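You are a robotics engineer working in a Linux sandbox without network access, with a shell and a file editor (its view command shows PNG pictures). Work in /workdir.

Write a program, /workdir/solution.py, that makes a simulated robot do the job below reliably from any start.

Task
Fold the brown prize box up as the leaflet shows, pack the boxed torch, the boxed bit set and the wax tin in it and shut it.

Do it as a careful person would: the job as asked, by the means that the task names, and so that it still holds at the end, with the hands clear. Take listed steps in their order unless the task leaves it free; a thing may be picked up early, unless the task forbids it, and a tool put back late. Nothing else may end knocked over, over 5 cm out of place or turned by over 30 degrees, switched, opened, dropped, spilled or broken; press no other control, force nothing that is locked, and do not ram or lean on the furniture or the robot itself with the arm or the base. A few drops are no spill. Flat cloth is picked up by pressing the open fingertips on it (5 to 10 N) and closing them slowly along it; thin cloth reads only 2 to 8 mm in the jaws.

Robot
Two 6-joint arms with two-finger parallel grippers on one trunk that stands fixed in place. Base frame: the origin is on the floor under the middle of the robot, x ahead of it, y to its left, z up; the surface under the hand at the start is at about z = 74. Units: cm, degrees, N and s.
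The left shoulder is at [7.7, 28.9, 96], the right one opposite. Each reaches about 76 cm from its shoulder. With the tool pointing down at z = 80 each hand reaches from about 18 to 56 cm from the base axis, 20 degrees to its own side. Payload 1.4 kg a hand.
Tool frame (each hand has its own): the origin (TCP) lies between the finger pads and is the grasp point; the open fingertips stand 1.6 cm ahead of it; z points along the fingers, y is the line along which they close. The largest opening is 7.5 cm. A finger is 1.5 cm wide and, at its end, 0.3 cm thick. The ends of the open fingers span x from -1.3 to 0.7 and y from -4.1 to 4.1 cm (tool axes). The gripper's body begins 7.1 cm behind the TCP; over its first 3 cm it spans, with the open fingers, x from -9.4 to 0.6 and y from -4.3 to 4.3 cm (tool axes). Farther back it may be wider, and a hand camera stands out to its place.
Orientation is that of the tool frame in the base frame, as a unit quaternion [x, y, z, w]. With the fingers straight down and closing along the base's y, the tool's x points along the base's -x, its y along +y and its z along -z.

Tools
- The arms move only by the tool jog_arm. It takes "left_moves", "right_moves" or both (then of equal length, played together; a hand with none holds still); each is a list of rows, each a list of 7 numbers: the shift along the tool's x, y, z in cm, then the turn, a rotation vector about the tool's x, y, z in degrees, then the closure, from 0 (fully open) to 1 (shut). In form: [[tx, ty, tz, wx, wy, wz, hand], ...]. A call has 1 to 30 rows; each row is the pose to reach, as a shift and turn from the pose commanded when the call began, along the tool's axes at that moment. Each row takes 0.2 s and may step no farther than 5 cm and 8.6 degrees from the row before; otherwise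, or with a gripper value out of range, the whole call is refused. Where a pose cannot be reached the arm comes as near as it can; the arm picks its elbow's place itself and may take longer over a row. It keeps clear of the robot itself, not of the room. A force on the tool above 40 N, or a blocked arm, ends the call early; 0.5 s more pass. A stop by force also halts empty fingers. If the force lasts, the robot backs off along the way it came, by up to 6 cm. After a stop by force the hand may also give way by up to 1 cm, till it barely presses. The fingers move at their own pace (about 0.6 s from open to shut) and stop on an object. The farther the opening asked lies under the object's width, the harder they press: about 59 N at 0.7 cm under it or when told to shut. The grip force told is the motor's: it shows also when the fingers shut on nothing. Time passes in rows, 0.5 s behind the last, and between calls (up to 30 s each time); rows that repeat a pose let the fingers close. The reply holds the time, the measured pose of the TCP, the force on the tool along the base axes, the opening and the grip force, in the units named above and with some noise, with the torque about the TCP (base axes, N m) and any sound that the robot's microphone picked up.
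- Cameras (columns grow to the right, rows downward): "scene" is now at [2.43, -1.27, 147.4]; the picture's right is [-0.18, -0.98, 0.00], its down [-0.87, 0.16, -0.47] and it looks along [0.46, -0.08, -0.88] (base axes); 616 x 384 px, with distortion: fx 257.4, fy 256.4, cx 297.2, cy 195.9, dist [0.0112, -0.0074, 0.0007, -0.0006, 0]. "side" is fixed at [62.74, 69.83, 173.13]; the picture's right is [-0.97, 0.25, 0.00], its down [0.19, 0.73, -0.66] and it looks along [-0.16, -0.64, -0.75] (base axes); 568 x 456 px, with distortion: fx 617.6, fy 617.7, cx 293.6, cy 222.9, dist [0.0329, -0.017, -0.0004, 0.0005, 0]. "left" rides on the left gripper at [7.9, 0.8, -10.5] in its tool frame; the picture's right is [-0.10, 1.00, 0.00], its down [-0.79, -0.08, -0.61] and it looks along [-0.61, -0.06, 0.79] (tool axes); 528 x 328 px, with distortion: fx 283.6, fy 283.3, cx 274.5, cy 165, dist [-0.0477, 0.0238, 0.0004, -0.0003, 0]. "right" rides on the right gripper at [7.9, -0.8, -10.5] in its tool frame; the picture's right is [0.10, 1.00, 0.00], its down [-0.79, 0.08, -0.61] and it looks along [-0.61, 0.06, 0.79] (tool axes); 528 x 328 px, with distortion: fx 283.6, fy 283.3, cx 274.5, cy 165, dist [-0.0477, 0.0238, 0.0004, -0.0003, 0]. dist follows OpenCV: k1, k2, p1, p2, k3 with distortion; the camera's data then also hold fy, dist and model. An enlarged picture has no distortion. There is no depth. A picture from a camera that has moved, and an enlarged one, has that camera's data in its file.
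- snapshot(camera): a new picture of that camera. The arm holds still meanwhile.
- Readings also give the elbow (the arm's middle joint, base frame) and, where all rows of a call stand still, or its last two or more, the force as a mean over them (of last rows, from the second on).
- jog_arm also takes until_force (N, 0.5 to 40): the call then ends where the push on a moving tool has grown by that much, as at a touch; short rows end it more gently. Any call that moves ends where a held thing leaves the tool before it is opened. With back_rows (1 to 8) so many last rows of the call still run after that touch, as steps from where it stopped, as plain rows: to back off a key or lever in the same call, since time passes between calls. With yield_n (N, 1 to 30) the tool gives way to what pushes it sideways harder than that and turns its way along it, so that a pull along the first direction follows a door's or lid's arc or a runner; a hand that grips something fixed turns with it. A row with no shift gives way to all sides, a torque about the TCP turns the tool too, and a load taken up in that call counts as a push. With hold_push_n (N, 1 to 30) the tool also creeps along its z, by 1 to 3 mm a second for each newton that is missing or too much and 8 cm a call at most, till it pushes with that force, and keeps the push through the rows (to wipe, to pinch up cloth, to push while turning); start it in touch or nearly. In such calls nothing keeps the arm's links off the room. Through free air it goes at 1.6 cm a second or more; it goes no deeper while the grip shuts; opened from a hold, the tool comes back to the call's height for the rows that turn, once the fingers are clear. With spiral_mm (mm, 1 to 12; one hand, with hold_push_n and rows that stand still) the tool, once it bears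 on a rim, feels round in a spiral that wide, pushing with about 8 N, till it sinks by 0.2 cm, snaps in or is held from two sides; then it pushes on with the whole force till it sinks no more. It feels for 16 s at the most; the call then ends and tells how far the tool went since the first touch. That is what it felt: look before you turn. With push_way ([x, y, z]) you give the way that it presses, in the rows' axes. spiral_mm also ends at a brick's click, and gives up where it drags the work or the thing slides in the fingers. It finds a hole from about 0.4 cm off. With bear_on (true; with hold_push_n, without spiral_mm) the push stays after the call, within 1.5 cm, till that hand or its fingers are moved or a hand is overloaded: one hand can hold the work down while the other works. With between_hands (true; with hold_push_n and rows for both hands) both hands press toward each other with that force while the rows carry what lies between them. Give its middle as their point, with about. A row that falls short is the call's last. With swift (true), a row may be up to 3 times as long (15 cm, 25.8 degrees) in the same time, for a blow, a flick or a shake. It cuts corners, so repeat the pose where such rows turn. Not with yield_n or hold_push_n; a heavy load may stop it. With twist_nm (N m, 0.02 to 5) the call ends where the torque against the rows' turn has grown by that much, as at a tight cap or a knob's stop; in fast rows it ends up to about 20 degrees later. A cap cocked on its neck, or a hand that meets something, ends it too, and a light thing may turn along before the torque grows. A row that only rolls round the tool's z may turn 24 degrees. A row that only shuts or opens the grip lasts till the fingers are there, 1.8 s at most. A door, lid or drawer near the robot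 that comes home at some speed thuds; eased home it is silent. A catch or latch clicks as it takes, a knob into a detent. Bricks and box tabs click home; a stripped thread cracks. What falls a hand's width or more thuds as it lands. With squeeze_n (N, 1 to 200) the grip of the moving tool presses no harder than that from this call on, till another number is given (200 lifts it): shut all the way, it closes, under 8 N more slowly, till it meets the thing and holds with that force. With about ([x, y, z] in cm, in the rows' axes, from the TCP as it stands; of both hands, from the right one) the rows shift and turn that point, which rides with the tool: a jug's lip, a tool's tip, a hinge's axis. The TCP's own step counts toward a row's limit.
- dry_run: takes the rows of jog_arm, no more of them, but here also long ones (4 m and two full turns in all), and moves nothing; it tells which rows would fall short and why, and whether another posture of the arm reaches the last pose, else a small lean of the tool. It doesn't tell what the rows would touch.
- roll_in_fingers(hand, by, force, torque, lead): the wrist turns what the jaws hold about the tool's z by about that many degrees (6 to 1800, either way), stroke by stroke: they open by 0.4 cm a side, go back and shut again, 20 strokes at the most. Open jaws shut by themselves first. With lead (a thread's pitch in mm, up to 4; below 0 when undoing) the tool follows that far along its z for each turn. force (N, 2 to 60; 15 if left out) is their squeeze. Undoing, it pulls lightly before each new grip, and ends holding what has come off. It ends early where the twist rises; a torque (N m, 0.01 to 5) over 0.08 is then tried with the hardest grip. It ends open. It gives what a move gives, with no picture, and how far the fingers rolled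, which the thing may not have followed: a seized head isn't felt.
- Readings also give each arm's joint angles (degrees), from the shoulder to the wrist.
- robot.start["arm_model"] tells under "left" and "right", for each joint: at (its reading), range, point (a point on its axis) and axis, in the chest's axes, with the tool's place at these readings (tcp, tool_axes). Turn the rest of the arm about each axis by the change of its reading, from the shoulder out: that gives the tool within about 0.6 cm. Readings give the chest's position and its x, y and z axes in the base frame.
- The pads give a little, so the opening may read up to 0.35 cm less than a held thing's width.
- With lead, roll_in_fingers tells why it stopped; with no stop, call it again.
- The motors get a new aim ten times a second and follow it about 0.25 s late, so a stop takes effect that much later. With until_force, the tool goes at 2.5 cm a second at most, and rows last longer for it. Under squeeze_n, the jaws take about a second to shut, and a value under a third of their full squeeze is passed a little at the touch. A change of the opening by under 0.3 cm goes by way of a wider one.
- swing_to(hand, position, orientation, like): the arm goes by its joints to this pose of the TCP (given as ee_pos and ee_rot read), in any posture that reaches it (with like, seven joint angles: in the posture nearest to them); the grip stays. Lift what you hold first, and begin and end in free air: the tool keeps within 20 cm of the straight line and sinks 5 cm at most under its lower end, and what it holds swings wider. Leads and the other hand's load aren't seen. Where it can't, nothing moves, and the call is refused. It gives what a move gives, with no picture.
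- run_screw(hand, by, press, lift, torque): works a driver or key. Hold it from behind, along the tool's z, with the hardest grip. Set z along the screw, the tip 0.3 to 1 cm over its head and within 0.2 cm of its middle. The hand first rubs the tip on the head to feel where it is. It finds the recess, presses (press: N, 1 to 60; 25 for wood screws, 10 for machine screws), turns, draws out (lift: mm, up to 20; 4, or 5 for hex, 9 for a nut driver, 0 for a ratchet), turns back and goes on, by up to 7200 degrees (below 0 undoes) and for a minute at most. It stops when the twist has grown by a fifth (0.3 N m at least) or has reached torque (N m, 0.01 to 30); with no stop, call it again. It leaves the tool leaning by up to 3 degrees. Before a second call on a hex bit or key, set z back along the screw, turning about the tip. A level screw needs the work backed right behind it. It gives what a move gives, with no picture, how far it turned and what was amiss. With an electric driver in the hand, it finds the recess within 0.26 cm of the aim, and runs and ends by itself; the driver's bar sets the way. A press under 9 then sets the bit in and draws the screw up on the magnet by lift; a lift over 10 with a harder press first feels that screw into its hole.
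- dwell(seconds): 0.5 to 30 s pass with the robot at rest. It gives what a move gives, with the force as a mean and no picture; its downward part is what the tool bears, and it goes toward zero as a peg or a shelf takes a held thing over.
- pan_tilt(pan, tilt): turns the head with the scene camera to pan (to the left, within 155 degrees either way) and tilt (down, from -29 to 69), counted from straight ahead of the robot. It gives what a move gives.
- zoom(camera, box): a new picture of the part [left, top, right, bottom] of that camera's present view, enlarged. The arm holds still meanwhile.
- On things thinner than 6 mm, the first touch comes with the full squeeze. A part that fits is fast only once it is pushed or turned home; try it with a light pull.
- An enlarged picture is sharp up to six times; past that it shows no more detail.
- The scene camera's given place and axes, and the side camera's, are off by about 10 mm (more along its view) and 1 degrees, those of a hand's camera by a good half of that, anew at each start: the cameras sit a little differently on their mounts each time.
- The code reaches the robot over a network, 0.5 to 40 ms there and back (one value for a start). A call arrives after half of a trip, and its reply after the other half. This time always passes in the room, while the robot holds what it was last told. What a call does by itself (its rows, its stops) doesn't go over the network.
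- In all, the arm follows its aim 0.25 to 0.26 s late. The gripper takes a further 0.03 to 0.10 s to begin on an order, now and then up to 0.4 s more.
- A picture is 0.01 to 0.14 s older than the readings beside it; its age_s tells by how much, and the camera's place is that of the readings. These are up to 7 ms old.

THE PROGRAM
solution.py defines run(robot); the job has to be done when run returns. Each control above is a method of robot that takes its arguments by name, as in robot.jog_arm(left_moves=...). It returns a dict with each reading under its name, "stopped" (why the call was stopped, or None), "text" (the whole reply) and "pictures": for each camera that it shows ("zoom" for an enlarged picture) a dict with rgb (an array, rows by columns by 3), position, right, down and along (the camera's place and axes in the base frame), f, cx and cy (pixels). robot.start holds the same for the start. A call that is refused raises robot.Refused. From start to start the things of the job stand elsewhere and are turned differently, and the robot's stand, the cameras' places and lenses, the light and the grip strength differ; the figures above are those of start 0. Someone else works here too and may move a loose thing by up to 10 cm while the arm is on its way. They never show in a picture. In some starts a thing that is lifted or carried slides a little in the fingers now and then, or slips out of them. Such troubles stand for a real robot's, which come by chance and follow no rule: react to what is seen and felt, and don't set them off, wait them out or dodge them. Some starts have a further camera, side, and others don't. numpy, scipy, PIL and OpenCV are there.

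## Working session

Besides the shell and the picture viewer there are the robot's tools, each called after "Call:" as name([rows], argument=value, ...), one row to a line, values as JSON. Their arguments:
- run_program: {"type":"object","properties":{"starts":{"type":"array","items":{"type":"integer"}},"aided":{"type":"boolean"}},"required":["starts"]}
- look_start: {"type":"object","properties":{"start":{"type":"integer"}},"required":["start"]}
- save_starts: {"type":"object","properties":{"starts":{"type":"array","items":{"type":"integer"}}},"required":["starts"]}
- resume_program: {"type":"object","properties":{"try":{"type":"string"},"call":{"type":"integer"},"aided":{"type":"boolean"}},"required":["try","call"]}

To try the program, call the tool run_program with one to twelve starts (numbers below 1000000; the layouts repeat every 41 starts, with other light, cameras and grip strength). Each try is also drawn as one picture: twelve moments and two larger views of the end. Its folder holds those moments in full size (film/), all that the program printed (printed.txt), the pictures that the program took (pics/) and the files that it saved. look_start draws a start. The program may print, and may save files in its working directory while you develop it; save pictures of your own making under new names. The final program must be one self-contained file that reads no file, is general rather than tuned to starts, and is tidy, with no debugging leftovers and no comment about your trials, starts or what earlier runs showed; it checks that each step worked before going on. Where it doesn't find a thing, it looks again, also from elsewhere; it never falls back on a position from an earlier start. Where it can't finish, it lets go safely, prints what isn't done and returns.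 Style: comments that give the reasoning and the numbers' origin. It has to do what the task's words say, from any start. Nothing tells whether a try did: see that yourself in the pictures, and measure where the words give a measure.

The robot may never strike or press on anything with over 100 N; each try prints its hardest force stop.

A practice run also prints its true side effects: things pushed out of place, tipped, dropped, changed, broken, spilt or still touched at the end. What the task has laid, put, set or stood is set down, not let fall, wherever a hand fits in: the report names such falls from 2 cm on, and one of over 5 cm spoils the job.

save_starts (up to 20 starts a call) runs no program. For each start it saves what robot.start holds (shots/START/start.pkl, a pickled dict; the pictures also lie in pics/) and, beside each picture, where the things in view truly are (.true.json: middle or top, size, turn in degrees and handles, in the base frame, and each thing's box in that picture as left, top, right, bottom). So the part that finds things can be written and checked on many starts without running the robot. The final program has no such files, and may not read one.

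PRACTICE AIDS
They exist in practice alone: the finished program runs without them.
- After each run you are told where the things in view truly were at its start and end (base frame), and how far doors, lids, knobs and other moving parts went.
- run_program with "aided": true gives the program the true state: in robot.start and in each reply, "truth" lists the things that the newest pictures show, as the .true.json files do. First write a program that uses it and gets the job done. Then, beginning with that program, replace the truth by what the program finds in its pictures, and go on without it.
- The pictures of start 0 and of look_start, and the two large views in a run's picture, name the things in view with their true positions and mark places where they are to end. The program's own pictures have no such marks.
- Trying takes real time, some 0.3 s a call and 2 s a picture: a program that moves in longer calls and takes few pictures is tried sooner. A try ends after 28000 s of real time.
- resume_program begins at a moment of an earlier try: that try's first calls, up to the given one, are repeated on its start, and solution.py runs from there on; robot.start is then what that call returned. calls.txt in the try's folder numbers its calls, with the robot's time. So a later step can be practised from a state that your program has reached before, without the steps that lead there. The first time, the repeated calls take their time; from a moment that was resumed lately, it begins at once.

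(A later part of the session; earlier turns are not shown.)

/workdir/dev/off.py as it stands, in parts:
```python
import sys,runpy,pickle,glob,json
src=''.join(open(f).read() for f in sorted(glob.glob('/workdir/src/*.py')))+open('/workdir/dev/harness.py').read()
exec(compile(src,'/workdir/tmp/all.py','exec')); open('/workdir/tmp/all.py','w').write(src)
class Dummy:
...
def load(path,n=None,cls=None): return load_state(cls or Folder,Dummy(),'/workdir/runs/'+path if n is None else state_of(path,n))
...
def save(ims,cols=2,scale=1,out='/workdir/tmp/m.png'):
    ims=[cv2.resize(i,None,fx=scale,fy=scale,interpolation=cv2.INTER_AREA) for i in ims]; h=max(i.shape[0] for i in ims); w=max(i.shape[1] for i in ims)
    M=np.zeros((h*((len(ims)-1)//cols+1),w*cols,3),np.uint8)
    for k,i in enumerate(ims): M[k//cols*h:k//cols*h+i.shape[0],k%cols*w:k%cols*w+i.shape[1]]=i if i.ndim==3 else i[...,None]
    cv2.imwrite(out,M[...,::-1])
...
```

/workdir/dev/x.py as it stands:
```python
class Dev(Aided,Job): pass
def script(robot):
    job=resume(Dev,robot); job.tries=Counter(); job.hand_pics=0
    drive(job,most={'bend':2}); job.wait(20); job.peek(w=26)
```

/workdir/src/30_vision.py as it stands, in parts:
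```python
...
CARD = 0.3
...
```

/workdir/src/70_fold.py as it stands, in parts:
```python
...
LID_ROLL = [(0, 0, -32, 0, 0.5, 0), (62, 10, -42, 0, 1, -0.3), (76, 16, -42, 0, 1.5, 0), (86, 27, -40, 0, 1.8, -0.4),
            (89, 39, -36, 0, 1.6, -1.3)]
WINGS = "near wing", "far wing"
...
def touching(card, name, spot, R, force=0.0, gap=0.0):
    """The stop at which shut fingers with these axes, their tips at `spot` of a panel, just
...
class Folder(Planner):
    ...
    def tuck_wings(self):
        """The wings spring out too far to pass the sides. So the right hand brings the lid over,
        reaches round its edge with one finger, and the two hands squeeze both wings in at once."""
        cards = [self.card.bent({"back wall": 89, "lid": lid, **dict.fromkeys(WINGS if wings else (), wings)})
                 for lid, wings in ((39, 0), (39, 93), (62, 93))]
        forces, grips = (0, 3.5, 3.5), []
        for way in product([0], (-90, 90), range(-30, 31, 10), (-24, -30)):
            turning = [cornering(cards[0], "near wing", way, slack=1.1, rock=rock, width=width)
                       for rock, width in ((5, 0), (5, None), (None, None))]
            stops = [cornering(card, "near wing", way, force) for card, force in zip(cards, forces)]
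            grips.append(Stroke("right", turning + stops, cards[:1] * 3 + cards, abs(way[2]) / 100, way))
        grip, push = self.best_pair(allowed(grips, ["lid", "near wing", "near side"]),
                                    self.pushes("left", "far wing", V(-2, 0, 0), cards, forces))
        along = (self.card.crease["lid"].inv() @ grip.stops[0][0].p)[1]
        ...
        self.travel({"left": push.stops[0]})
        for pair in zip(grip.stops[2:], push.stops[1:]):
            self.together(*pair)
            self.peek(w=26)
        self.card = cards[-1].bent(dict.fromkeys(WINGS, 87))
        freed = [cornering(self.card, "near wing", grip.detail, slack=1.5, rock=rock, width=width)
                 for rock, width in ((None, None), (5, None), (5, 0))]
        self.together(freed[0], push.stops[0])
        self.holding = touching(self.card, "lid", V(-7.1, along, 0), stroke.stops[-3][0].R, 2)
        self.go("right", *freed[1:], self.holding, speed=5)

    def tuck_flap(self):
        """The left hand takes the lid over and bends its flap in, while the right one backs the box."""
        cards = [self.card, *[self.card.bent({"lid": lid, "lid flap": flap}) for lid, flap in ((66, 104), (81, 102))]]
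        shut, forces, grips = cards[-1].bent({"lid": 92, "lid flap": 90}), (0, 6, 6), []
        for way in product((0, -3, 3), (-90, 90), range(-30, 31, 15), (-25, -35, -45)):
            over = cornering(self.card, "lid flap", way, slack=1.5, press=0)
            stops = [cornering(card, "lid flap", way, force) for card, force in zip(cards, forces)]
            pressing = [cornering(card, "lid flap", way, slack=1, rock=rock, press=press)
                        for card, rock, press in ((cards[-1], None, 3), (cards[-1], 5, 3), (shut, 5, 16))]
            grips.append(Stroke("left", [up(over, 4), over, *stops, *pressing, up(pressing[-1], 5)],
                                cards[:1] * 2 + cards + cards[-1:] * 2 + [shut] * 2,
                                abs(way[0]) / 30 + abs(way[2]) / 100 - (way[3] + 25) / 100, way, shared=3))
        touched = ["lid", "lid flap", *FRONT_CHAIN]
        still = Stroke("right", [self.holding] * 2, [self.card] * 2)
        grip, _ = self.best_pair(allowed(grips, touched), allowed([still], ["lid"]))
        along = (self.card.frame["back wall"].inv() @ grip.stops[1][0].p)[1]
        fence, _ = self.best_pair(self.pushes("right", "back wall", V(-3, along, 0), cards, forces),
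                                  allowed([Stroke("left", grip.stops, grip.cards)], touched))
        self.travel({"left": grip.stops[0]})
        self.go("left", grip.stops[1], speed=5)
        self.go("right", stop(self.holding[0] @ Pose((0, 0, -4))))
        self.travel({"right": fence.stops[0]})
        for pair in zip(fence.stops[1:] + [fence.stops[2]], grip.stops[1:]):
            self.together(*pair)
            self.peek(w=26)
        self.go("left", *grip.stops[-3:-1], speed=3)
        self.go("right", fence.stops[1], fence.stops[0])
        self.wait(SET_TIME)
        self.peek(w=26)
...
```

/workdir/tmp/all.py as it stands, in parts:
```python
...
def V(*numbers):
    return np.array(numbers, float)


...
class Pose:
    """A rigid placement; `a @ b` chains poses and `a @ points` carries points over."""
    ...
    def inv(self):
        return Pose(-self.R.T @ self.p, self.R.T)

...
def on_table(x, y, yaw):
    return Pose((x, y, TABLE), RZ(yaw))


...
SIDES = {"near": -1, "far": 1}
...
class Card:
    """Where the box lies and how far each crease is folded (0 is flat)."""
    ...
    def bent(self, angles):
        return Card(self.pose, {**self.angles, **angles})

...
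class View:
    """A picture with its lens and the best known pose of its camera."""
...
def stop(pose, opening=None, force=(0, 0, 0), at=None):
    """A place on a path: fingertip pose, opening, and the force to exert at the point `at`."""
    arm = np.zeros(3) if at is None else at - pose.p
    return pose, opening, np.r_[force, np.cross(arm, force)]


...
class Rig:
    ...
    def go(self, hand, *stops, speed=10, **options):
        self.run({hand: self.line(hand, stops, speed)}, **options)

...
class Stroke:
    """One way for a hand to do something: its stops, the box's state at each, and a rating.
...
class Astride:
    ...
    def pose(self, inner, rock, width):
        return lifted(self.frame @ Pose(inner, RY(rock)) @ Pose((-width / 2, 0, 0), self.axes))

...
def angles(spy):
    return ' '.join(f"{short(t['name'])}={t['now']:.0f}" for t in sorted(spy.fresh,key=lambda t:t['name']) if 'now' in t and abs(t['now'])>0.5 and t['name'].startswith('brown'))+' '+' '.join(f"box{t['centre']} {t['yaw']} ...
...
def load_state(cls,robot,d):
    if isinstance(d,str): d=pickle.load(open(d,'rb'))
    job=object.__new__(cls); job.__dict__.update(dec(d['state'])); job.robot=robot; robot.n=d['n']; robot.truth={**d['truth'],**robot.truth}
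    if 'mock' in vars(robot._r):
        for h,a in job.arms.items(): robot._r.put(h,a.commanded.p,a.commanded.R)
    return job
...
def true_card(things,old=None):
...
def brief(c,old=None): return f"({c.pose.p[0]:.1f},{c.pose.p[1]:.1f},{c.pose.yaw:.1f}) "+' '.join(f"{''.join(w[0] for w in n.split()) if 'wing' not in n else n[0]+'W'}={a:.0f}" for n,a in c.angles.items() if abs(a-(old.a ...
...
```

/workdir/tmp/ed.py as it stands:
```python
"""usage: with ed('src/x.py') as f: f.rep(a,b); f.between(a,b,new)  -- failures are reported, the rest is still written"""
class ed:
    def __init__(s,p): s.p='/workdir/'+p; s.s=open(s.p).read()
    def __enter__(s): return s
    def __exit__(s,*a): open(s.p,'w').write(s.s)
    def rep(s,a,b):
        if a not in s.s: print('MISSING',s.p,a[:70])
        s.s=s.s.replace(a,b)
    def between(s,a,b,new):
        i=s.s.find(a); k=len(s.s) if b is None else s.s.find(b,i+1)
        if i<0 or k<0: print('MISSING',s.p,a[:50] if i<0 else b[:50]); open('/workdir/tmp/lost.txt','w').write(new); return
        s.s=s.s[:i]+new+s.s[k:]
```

View /workdir/tmp/m.png

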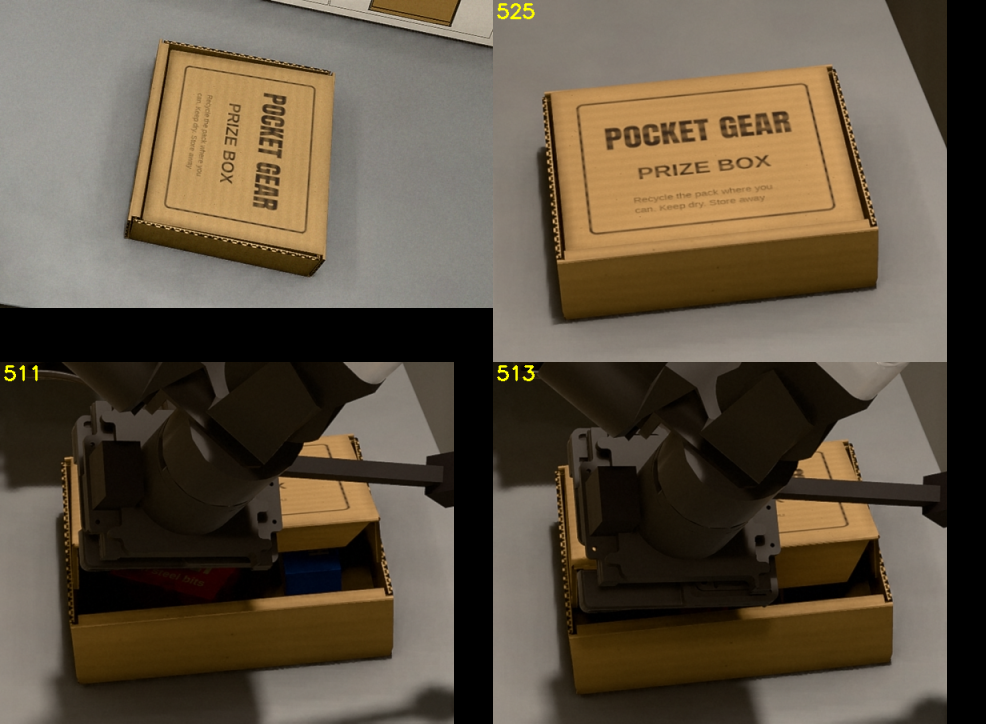

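```bash
cd /workdir; PYTHONPATH=tmp python - <<'E'
from ed import ed
with ed('src/70_fold.py') as f:
  f.rep("((39, 0), (39, 93), (62, 93))","((41, 0), (41, 94), (64, 94))")
  f.rep("(89, 39, -36,","(89, 41, -36,")
  f.rep("(0, 3.5, 3.5), []","(0, 2.5, 2), []")
  f.rep("((66, 104), (81, 102))","((67, 108), (83, 104))")
  f.rep('{"lid": 92, "lid flap": 90}), (0, 6, 6), []','{"lid": 91, "lid flap": 90}), (0, 2.2, 1.8), []')
  f.rep("(shut, 5, 16)","(shut, 5, 6)")
  f.rep('''        self.holding = touching(self.card, "lid", V(-7.1, along, 0), stroke.stops[-3][0].R, 2)
        self.go("right", *freed[1:], self.holding, speed=5)''','''        self.go("right", *freed[1:], touching(self.card, "lid", V(-7.1, along, 0), stroke.stops[-3][0].R, 2), speed=5)''')
  f.rep('''        still = Stroke("right", [self.holding] * 2, [self.card] * 2)''','''        holding = self.arms["right"].target
        still = Stroke("right", [stop(holding, 0)] * 2, [self.card] * 2)''')
  f.rep("stop(self.holding[0] @ Pose((0, 0, -4)))","holding @ Pose((0, 0, -4))")
E
mkdir -p tmp/bk1; cp src/* tmp/bk1; cat src/30_vision.py src/50_survey.py; ls runs/*/view_* | wc -l; ls runs | sed 's/.*_//' | sort | uniq -c
```

```text
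# ------------------------------------------------------------------ the blank
# Box frame: origin on the table under the middle of the box's floor, y toward the front
# wall, x toward the side that lies farther from the robot. Sizes were measured on
# rectified pictures of the flat blank.

CARD = 0.3
HALF_OUTLINE = [
    (3.0, 16.21), (3.3, 16.51), (6.3, 16.51), (6.62, 16.21), (8.06, 16.21), (8.46, 11.76), (8.8, 11.76),
    (8.8, 7.67), (9.02, 7.33), (9.02, 12.52), (11.52, 12.52), (12.51, 10.52), (12.51, 7.33), (12.7, 7.33),
    (12.7, -7.33), (12.51, -7.33), (12.51, -10.22), (11.5, -12.18), (9.02, -12.18), (9.02, -7.33),
    (8.66, -7.66), (8.66, -11.76), (8.26, -11.76), (8.26, -12.38), (9.33, -12.82), (10.13, -13.62),
    (10.83, -14.73), (11.46, -16.05), (11.46, -24.1), (8.26, -25.33), (8.26, -26.12), (7.68, -26.12),
    (6.5, -29.28)]
OUTLINE = np.array(HALF_OUTLINE + [(-x, y) for x, y in HALF_OUTLINE[::-1]])
SLOTS = [np.array([(a, 6.68), (b, 6.68), (b, 7.13), (a, 7.13)]) for a, b in ((2.95, 6.68), (-6.68, -2.95))]


def edge_points(polygons, height):
    """Points every half centimetre along clockwise outlines, with their outward normals."""
    points, normals = [], []
    for polygon in polygons:
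        for a, b in zip(polygon, np.roll(polygon, -1, 0)):
            length, along = np.linalg.norm(b - a), unit(b - a)
            if length > 1:
                for s in np.linspace(0.3, length - 0.3, max(2, int(2 * length))):
                    points.append([*(a + s * along), height])
                    normals.append([-along[1], along[0], 0])
    return np.array(points), np.array(normals)


def blank_edges():
    """The flat blank's edges, less the slits beside the ears, which are too narrow to show."""
    points, normals = edge_points([OUTLINE] + SLOTS, CARD)
    slit = (abs(abs(points[:, 0]) - 8.85) < 0.25) & (abs(normals[:, 0]) > 0.99)
    return points[~slit], normals[~slit]


BLANK_POINTS, BLANK_NORMALS = blank_edges()


# ------------------------------------------------------------------ pictures

def camera_pose(picture):
    u, _, vt = np.linalg.svd(np.c_[picture["right"], picture["down"], picture["along"]])
    return Pose(picture["position"], u @ vt)


def sample(image, uv):
    uv = np.clip(uv, -5000, 5000).astype(np.float32)
    flat = uv.reshape(len(uv), -1, 2)
    values = cv2.remap(image, flat[..., 0], flat[..., 1], cv2.INTER_LINEAR, borderMode=cv2.BORDER_REPLICATE)
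    return values.reshape(uv.shape[:-1] + image.shape[2:])


class View:
    """A picture with its lens and the best known pose of its camera."""

    def __init__(self, picture, pose):
        self.rgb, self.pose = picture["rgb"], pose
        self.focal = V(picture["f"], picture.get("fy", picture["f"]))
        self.centre = V(picture["cx"], picture["cy"]) - 0.5      # given from the first pixel's corner
        self.dist = V(*picture.get("dist", [0] * 5))
        self.smooth = cv2.GaussianBlur(self.rgb.astype(np.float32), (0, 0), 0.7)
        # The table and walls are grey, which tells the camera's colour cast. Red less blue
        # is then near zero on table, shadows and the black hands alike, and high on card.
        pixels = cv2.blur(self.smooth, (5, 5))[::3, ::3].reshape(-1, 3)
        pixels = pixels[(pixels.min(1) > 45) & (pixels.max(1) < 250)]
        ratio = pixels[:, 0] / pixels[:, 2]
        ratio = ratio[(ratio > 0.55) & (ratio < 1.8)]
        self.cast = np.percentile(ratio, 25) if len(ratio) > 50 else 1.2
        self.brown = self.smooth[..., 0] - np.float32(self.cast) * self.smooth[..., 2]
        dark = (cv2.blur(self.rgb, (5, 5)).max(2) < 32).astype(np.uint8)
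        self.hidden = cv2.dilate(cv2.morphologyEx(dark, cv2.MORPH_OPEN, np.ones((7, 7))), np.ones((11, 11)))

    def project(self, points, pose=None):
        d = (pose or self.pose).inv() @ points
        x, y = np.moveaxis(d[..., :2] / np.maximum(d[..., 2:], 1e-3), -1, 0)
        k1, k2, p1, p2, k3 = self.dist
        r = np.minimum(x * x + y * y, 2.5)          # the lens formula folds back far outside the picture
        gain = 1 + r * (k1 + r * (k2 + r * k3))
        bent = np.stack([x * gain + 2 * p1 * x * y + p2 * (r + 2 * x * x),
                         y * gain + 2 * p2 * x * y + p1 * (r + 2 * y * y)], -1)
        return self.centre + self.focal * bent

    def ground(self, uv, height):
        """Where the rays through these pixels meet the level `height`."""
        flat = ((np.array(uv, float) - self.centre) / self.focal).reshape(-1, 1, 2)
        flat = cv2.undistortPoints(flat, np.eye(3), self.dist)[:, 0]
        rays = np.c_[flat, np.ones(len(flat))] @ self.pose.R.T
        return self.pose.p + rays * (height - self.pose.p[2]) / rays[:, 2:]

    def holds(self, uv, border=4):
        return ((uv > border) & (uv < V(*self.rgb.shape[1::-1]) - 1 - border)).all(-1)

    def card_edges(self, points, normals, reach, pose=None):
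        """Search up to `reach` pixels across each expected edge for the place where card ends.
        Returns the pixels, the search directions and which of them were found."""
        uv = self.project(points, pose)
        along = self.project(points + 0.05 * np.cross(normals, V(0, 0, 1)), pose) - uv
        across = unit(np.c_[along[:, 1], -along[:, 0]])
        across *= np.sign(((self.project(points + 0.05 * normals, pose) - uv) * across).sum(1))[:, None]
        steps = np.arange(-reach - 3, reach + 3.01, 0.5)
        profile = sample(self.brown, uv[:, None] + steps[:, None] * across[:, None])
        drop = profile[:, 4:-8] - profile[:, 8:-4]
        inside, outside = profile[:, 1:-11], profile[:, 11:-1]
        score = np.where((inside > 10) & (outside < 0.45 * inside), drop / (np.abs(inside) + 10), 0)
        i, last = np.arange(len(uv)), score.shape[1] - 2
        j = np.clip(score.argmax(1), 1, last)
        found = score[i, j] > 0.15
        for _ in range(3):          # climb to the steepest point of the edge
            j = np.clip(j - 1 + np.argmax([drop[i, j - 1], drop[i, j], drop[i, j + 1]], 0), 1, last)
        a, b, c = drop[i, j - 1], drop[i, j], drop[i, j + 1]
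        offset = steps[6 + j] + 0.5 * np.clip(0.5 * (a - c) / np.minimum(a - 2 * b + c, -1e-6), -1, 1)
        uv = uv + (offset[:, None] - 0.1) * across          # blur widens bright things by 0.1 pixel
        return uv, across, found & self.holds(uv) & (sample(self.hidden, uv) == 0)

    def locate(self, blank, spread, reaches):
        """Find the camera's pose from the flat blank. Returns the pose and the matched edges
        as (points, pixels, directions)."""
        points, normals = blank @ BLANK_POINTS, BLANK_NORMALS @ blank.R.T
        scale, x = np.repeat(spread, 3), np.zeros(6)
        for reach in reaches:
            uv, across, ok = self.card_edges(points, normals, reach, self.pose.nudged(x * scale))
            edges = points[ok], uv[ok], across[ok]
            noise = max(0.5, reach / 6)
            x, _ = robust_fit(lambda y: self.misfit(edges, self.pose.nudged(y * scale)) / noise, x)
        pose = self.pose.nudged(x * scale)
        close = abs(self.misfit(edges, pose)) < 1.0
        return pose, tuple(part[close] for part in edges)

    def misfit(self, edges, pose):
        points, uv, across = edges
        return ((self.project(points, pose) - uv) * across).sum(1)


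MAP_CELL = 0.5
MAP_X, MAP_Y = np.arange(-5, 95, MAP_CELL), np.arange(-90, 70, MAP_CELL)


def search_blank(view):
    """The flat blank's rough pose and how well it matches (1 at best): its outline, with a
    margin of bare table, is slid and turned over a map of the table's brown places."""
    grid = np.stack([*np.meshgrid(MAP_X, MAP_Y), np.full((len(MAP_Y), len(MAP_X)), TABLE + CARD)], -1)
    uv = view.project(grid)
    red, brown = sample(view.smooth[..., 0], uv), sample(view.brown, uv)
    evidence = (np.where((brown > 0.25 * red) & (red > 30), 1, -1) * view.holds(uv, 0)).astype(np.float32)
    middle, half = V(0, -6.4, 0), 58
    best = -1, None
    for yaw in range(-180, 180, 4):
        shape = np.zeros((2 * half + 1, 2 * half + 1), np.float32)
        corners = (OUTLINE - middle[:2]) @ RZ(yaw)[:2, :2].T / MAP_CELL + half
        cv2.fillPoly(shape, [np.round(corners * 8).astype(np.int32)], 1, shift=3)
        margin = cv2.dilate(shape, cv2.getStructuringElement(cv2.MORPH_ELLIPSE, (9, 9))) - shape
        match = cv2.filter2D(evidence, -1, 0.6 * shape / shape.sum() - 0.4 * margin / margin.sum())
        _, score, _, (column, row) = cv2.minMaxLoc(match)
        if score > best[0]:
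            best = score, on_table(MAP_X[column], MAP_Y[row], yaw) @ Pose(-middle)
    return best


# ------------------------------------------------------------------ survey and calibration

class Survey(Rig):
    """Finds the blank and uses it as a target to calibrate the head camera and both arms."""

    def park(self, *hands):
        """Lift the hands and swing them out of the head camera's view of the work."""
        for hand in hands:
            arm = self.arms[hand]
            self.play({hand: self.arc(hand, arm.tip_at(V(arm.side * 10, -5, 105, 70, 0, 0)))})

    def find_blank(self):
        self.park(*HANDS)
        pan, _ = self.robot.start["head pan, tilt"]
        for turn in (0, -30, 30, -60, 60):
            self.robot.pan_tilt(pan=pan + turn, tilt=58)
            score, self.box = search_blank(self.head_view())
            if score > 0.6:
                break
        else:
            raise Trouble("the flat box was not found")
        view = self.head_view(Card(self.box).corners, 6)
        pose, _ = view.locate(self.box, (2, 2), (24, 12, 6, 3, 3))
        self.head_fix = pose @ view.pose.inv()

    def calibration_poses(self, arm, count):
        """Hand poses over the blank that show it well and differ as much as possible."""
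        lens, chance, options = self.lenses[arm.name], np.random.default_rng(0), []
        points = self.box @ BLANK_POINTS
        for _ in range(4000):
            a = chance.uniform(-1, 1, 6)
            place = self.box @ (V(0, -3, 13) + a[:3] * V(12, 20, 5))
            bearing = atan2(*(arm.foot - place)[1::-1])
            pose = Pose(place, RZ(bearing) @ RX(40 * a[3]) @ tool(110 * a[4], 20 + 35 * a[5]))
            q = arm.joints_for(pose)
            if joint_margin(q) < 8:
                continue
            uv = lens.project(points, arm.true_camera(q, arm.errors))
            seen = lens.holds(uv, 25) & (uv[:, 1] < 0.62 * lens.rgb.shape[0])        # the fingers fill the rest
            if min((abs(BLANK_NORMALS[seen, :2]) > 0.7).sum(0)) < 30:
                continue
            if self.clear_of_room(arm, q, 4):
                options.append(q)
        if len(options) < count:
            raise Trouble("the blank is out of the %s hand's reach" % arm.name)
        options = np.array(options)
        scaled = options / options.std(0)
        chosen = [np.linalg.norm(scaled - scaled.mean(0), axis=1).argmin()]
        while len(chosen) < count:
            chosen.append(np.linalg.norm(scaled[:, None] - scaled[chosen], axis=2).min(1).argmax())
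        tour = [chosen.pop(0)]
        while chosen:
            tour.append(min(chosen, key=lambda k: abs(options[k] - options[tour[-1]]).max()))
            chosen.remove(tour[-1])
        return options[tour]

    def clear_of_room(self, arm, q, height):
        balls = arm_balls(arm, q, FULL_OPENING)
        centres, radii = balls[:, :3], balls[:, 3]
        local = self.box.inv() @ centres
        low = centres[:, 2] - radii < 93
        return ((local[:, 2] - radii).min() > height and (local[:, 0] + radii - 0.3 * local[:, 2]).max() < 12
                and (centres[:, 0] - radii)[low].min(initial=99) > 18)

    def calibrate(self, hand):
        arm, shots = self.arms[hand], []
        for q in self.calibration_poses(arm, 12):
            path = self.arc(hand, arm.tip_at(q), FULL_OPENING)
            self.play({hand: path + path[-1:] * 2})
            view = self.hand_view(hand)
            _, edges = view.locate(self.box, (1.5, 4), (40, 30, 20, 12, 6, 3, 3))
            if len(edges[0]) > 50:
                shots.append((view, edges, arm.link_angles))
                self.fit_arm(arm, shots)
        self.park(hand)
        self.shots = shots

    @staticmethod
    def fit_arm(arm, shots):
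        def residuals(x):
            return np.concatenate([view.misfit(edges, arm.true_camera(q, x * ARM_SPREAD))
                                   for view, edges, q in shots]) / 6
        x, _ = robust_fit(residuals, arm.errors / ARM_SPREAD, 3)
        arm.errors = x * ARM_SPREAD
        print(arm.name, len(shots[-1][1][0]), (6 * residuals(x)).std().round(2), end="; ")

146
      3 start0
     60 start16
      4 start2
      1 start5
      1 start7
```

```bash
cd /workdir; cat > dev/data.py <<'E'
import sys;sys.path.insert(0,'/workdir/dev')
from off import *
def views(runs=None,cams=('scene',)):
    for d in sorted(glob.glob('/workdir/runs/*/')):
        r=int(d.split('/')[-2][:3]); fs=sorted(glob.glob(d+'view_*.pkl'))
        if not fs or (runs and r not in runs): continue
        S=pickle.load(open(d+'states.pkl','rb'))
        for f in fs:
            v=pickle.load(open(f,'rb'))
            if v['cam'] not in cams or v['n'] not in S: continue
            st=S[v['n']]; j=load_state(Job,Dummy(),st)
            view=View(dict(rgb=v['rgb'],f=v['focal'][0],fy=v['focal'][1],cx=v['centre'][0]+.5,cy=v['centre'][1]+.5,dist=v['dist']),Pose(v['p'],v['R']))
            try:
                c=true_card(st['truth'].values()); rich=sum(t['name'].endswith(('side','front wall','back wall')) for t in v['fresh'])>1
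                c=Card(j.fix@(true_card(v['fresh'],c).pose if rich else c.pose),c.angles)
            except Exception as e: continue
            j.robot.truth=st['truth']; j.freshnames={t['name'] for t in v['fresh']}
            yield r,v['n'],view,c,j
E
cat > tmp/a.py <<'E'
import sys;sys.path.insert(0,'/workdir/dev')
from data import *
D=list(views()); seen=[];out=[]
for r,n,v,c,j in D:
    a=np.array(list(c.angles.values()))
    if all(abs(a-b).max()>14 for b in seen): seen.append(a); out.append((r,n,v,c)); print(r,n,brief(c)[17:],end=' | ')
print(len(D),len(out))
pick=out[::max(1,len(out)//9)][:9]
save([cv2.putText(v.rgb.copy(),f'{r} {n}',(4,24),0,0.9,(255,255,0),2) for r,n,v,c in pick],3,0.7)
E
python tmp/a.py | cut -c1-2500
```

```text
31 61  | 31 96 ns=24 | 31 110 ns=49 | 32 112 ns=75 | 34 159 ns=76 fs=17 | 45 159  ns=76 fs=62 | 45 167 ns=76 fs=78 | 45 180  ns=75 nfe=77 fs=78 | 45 190  ns=75 nfe=77 fs=71 ffe=76 | 45 240  fw=17 ns=75 nfe=77 fs=71 ffe=76 | 46 263  fw=63 wt=26 ns=72 nfe=79 fs=72 ffe=79 | 47 270  fw=53 wt=3 ns=69 nfe=77 fs=68 ffe=76 | 48 258 fw=28 iw=26 bw=3 ns=74 nfe=77 fs=71 ffe=75 | 49 260  fw=17 iw=53 ns=74 nfe=77 fs=71 ffe=76 | 51 263  fw=47 iw=45 ns=73 nfe=77 fs=71 ffe=76 | 54 308  fw=53 iw=73 ns=77 nfe=77 fs=79 ffe=79 | 55 304 fw=52 wt=29 iw=72 ns=77 nfe=77 fs=79 ffe=78 | 56 263  fw=43 wt=44 iw=3 ns=72 nfe=77 fs=71 ffe=76 | 59 318  fw=89 wt=89 iw=90 ns=89 nfe=90 fs=89 ffe=90 | 59 328  fw=89 wt=89 iw=90 ns=89 nfe=90 nbe=82 fs=89 ffe=90 | 59 338  fw=89 wt=89 iw=90 ns=89 nfe=90 nbe=82 fs=89 ffe=90 fbe=82 | 59 357  fw=89 wt=89 iw=90 ns=89 nfe=90 nbe=82 nW=18 fs=89 ffe=90 fbe=82 | 60 353 fw=89 wt=86 iw=93 ns=89 nfe=90 nbe=83 nW=35 fs=89 ffe=90 fbe=80 | 60 361 fw=89 wt=86 iw=93 ns=89 nfe=90 nbe=83 nW=70 fs=89 ffe=90 fbe=80 | 60 388 fw=89 wt=86 iw=93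 ns=89 nfe=90 nbe=83 nW=70 fs=89 ffe=90 fbe=80 fW=27 | 61 379 fw=89 wt=86 iw=93 ns=89 nfe=90 nbe=83 nW=50 fs=89 ffe=90 fbe=80 | 62 380  fw=89 wt=86 iw=93 ns=89 nfe=90 nbe=83 nW=76 fs=89 ffe=90 fbe=80 fW=77 | 62 398  fw=89 wt=86 iw=93 lf=22 ns=89 nfe=90 nbe=83 nW=76 fs=89 ffe=90 fbe=80 fW=77 | 62 407  fw=89 wt=86 iw=93 lf=76 ns=89 nfe=90 nbe=83 nW=76 fs=89 ffe=90 fbe=79 fW=77 | 62 417  fw=89 wt=86 iw=93 bw=16 lf=76 ns=89 nfe=90 nbe=83 nW=76 fs=89 ffe=90 fbe=80 fW=77 | 64 433  fw=89 wt=86 iw=93 bw=51 l=5 lf=76 ns=89 nfe=90 nbe=90 nW=76 fs=89 ffe=90 fbe=86 fW=77 | 64 505 fw=89 wt=85 iw=94 bw=81 l=24 lf=76 ns=89 nfe=90 nbe=89 nW=76 fs=89 ffe=90 fbe=90 fW=77 | 65 514 fw=89 wt=85 iw=94 bw=67 l=28 lf=74 ns=89 nfe=90 nbe=87 nW=77 fs=89 ffe=90 fbe=87 fW=77 | 66 523  fw=89 wt=85 iw=94 bw=90 l=93 lf=87 ns=89 nfe=90 nbe=90 nW=87 fs=89 ffe=90 fbe=90 fW=87 | 106 34
```

View /workdir/tmp/m.png

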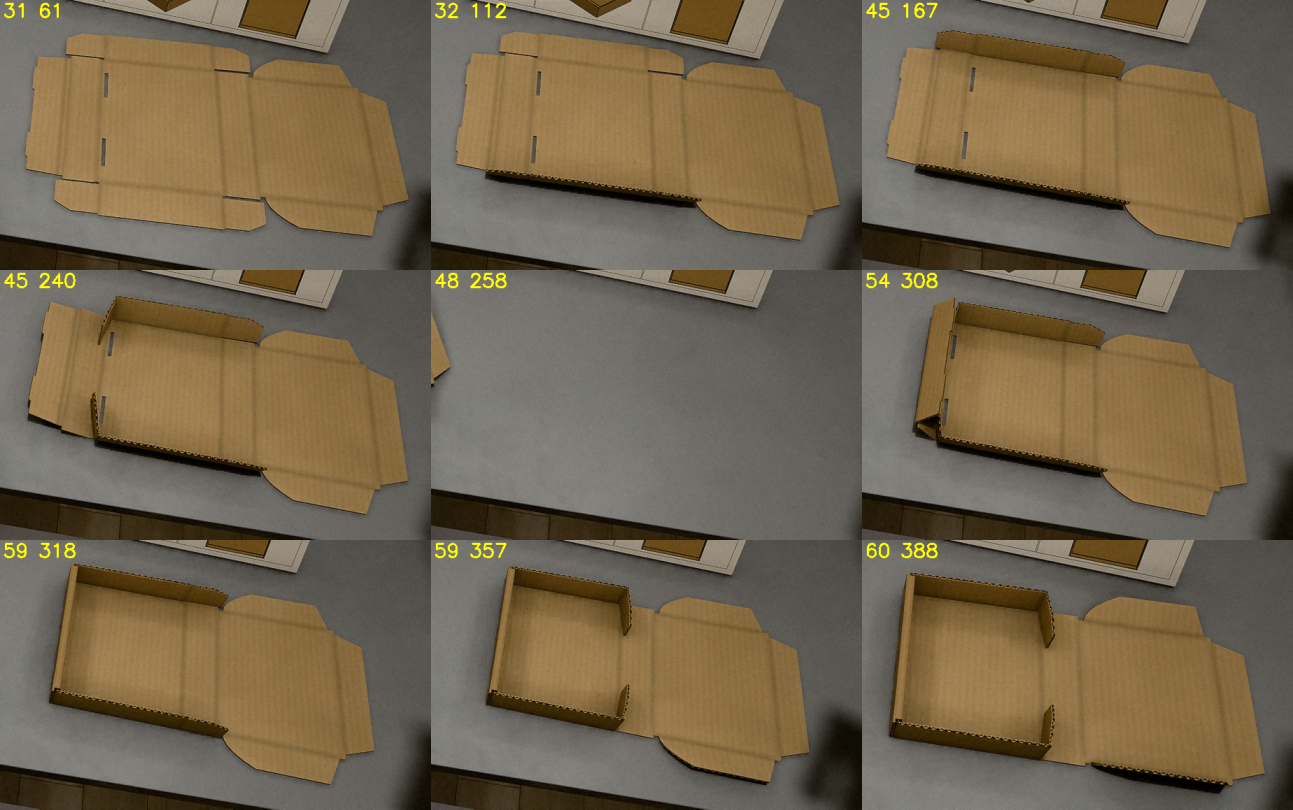

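```bash
cd /workdir; cat > src/35_track.py <<'E'


# ------------------------------------------------------------------ matching models to pictures

# The edges that are cut across the flutes, where the corrugation shows: panel and corner numbers.
FLUTED = {name: [k for k, step in enumerate(np.diff(panel.flat @ panel.corners, axis=0)) if abs(step[1]) > 1.9]
          for name, panel in PANELS.items() if name.startswith(tuple(SIDES))}
SLABS = {name: np.vstack([panel.corners + V(0, 0, face * CARD / 2) for face in (-1, 1)]) for name, panel in PANELS.items()}


def slabs(card):
    return [card.frame[name] @ corners for name, corners in SLABS.items()]


def filled(shape, bodies):
    """A mask of the convex hulls of these sets of pixels."""
    mask = np.zeros(shape, np.uint8)
    for uv in bodies:
        cv2.fillConvexPoly(mask, cv2.convexHull(np.round(16 * uv).astype(np.int32)), 1, shift=4)
    return mask


def evolve(score, x, spread, rounds=14):
    """Maximise a rough function: draw guesses round x, and draw the next ones like the best of those."""
    chance, shape, count = np.random.default_rng(0), np.diag(np.square(spread)), 12 + 3 * len(x)
    for _ in range(rounds):
        guesses = chance.multivariate_normal(x, shape, count)
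        best = guesses[np.argsort([-score(guess) for guess in guesses])[:count // 4]]
        shape, x = 0.35 * shape + 0.5 * (best - x).T @ (best - x) / len(best), best.mean(0)
    return x


class BoxMatch:
    """Tells how well a state of the box explains a picture: its silhouette should cover what is
    brown and nothing grey, and its raised edges should lie where corrugation shows."""

    def __init__(self, view, place):
        self.view, self.scale = view, view.focal[0] / (view.pose.inv() @ place)[2]        # pixels per cm
        self.brown = view.card_evidence()
        light = np.log(view.smooth[..., 0] + 25)
        speckle = np.sqrt(np.maximum(cv2.cornerMinEigenVal(light, 5), 0))       # straight edges don't count
        grain = np.median(speckle[::4, ::4])
        self.flutes = np.clip((speckle - 2 * grain) / 0.12, 0, 1) * (cv2.blur(self.brown, (5, 5)) > 0)

    def silhouette(self, card):
        bodies = slabs(card)
        uv = self.view.project(np.vstack(bodies))
        return dict(zip(SLABS, np.split(uv, np.cumsum([len(body) for body in bodies]))))

    def score(self, card):
        """In square centimetres of picture explained."""
        bodies = self.silhouette(card)
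        mask, lines = filled(self.brown.shape, bodies.values()), np.zeros(self.brown.shape, np.uint8)
        for name, starts in FLUTED.items():
            middle = np.round(16 * bodies[name].reshape(2, -1, 2).mean(0)).astype(np.int32)
            cv2.polylines(lines, [middle[k:k + 2] for k in starts], False, 1, shift=4)
        return (np.vdot(self.brown, mask) / self.scale + FW * np.vdot(self.flutes, lines)) / self.scale

    def refined(self, guess, loose):
        """The state near `guess` that fits best. The creases named in `loose` may be far off."""
        def score(card):
            return self.score(card) - sum(
                0.02 * change if name in loose else min(0.15 * change, 5)
                for name in PANELS for change in [abs(card.angles[name] - guess.angles[name])])

        def scan(card, name, angles):
            return max((card.bent({name: angle}) for angle in [card.angles[name], *angles]), key=score)

        def polish(card, names, spread, rounds):
            def state(x):
                return Card(on_table(*x[:3]), {**card.angles, **dict(zip(names, abs(x[3:])))})
            start = [*card.pose.p[:2], card.pose.yaw, *[card.angles[name] for name in names]]
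            return state(evolve(lambda x: score(state(x)), V(*start), spread * V(1, 1, 3, *[25] * len(names)), rounds))

        card = polish(guess, (), 0.6, 9)
        for name in [*loose, *list(PANELS)[1:]]:
            card = scan(card, name, range(0, 101, 5))
        card = polish(card, loose, 0.2, 10 + 2 * len(loose))
        for name in list(PANELS)[1:]:
            card = scan(card, name, abs(card.angles[name] + V(-4, -2, 2, 4)))
        return card
FW = 0.6
E
PYTHONPATH=tmp python - <<'E'
from ed import ed
with ed('src/30_vision.py') as f:
  f.rep('''    def project(self, points''','''    def card_evidence(self):
        """1 where the picture is brown and -1 where it is grey; 0 where it is dark or of another colour."""
        red, green, blue = np.moveaxis(self.smooth, -1, 0)
        share = self.brown / (red + 5)
        vivid = (green < 0.5 * red / np.sqrt(self.cast)) | (share < -0.5) | (green > 1.4 * red / np.sqrt(self.cast))
        return (np.clip((share - 0.27) / 0.12, -1, 1) * np.clip((red - 15) / 30, 0, 1) * ~vivid).astype(np.float32)

    def project(self, points''')
E
cat > tmp/a.py <<'E'
import sys;sys.path.insert(0,'/workdir/dev')
from data import *
import time
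ims=[]
for r,n,v,c,j in views((45,60,64)):
    if (r,n) in((45,240),(60,388),(64,472)):
        m=BoxMatch(v,c.pose.p); t=time.time(); [m.score(c.bent({})) for _ in range(100)]; print(time.time()-t,m.scale,v.cast)
        im=np.dstack([m.brown*100+128]*3); im[...,2]*=1-m.flutes; im[...,1]*=1-m.flutes; im[...,0]+=(255-im[...,0])*m.flutes; im=im.astype(np.uint8)
        o=v.rgb.copy()
        for uv in m.silhouette(c).values(): cv2.polylines(o,[np.round(16*uv.reshape(2,-1,2).mean(0)).astype(np.int32)],True,(0,255,255),1,cv2.LINE_AA,4)
        ims+=[o,im]
save(ims,2,0.9)
E
python tmp/a.py
```

```text
0.07163047790527344 11.137563806082476 1.0581803
0.07066917419433594 13.344033884880666 1.0678627
0.07251524925231934 13.593787853019535 1.0616477
```

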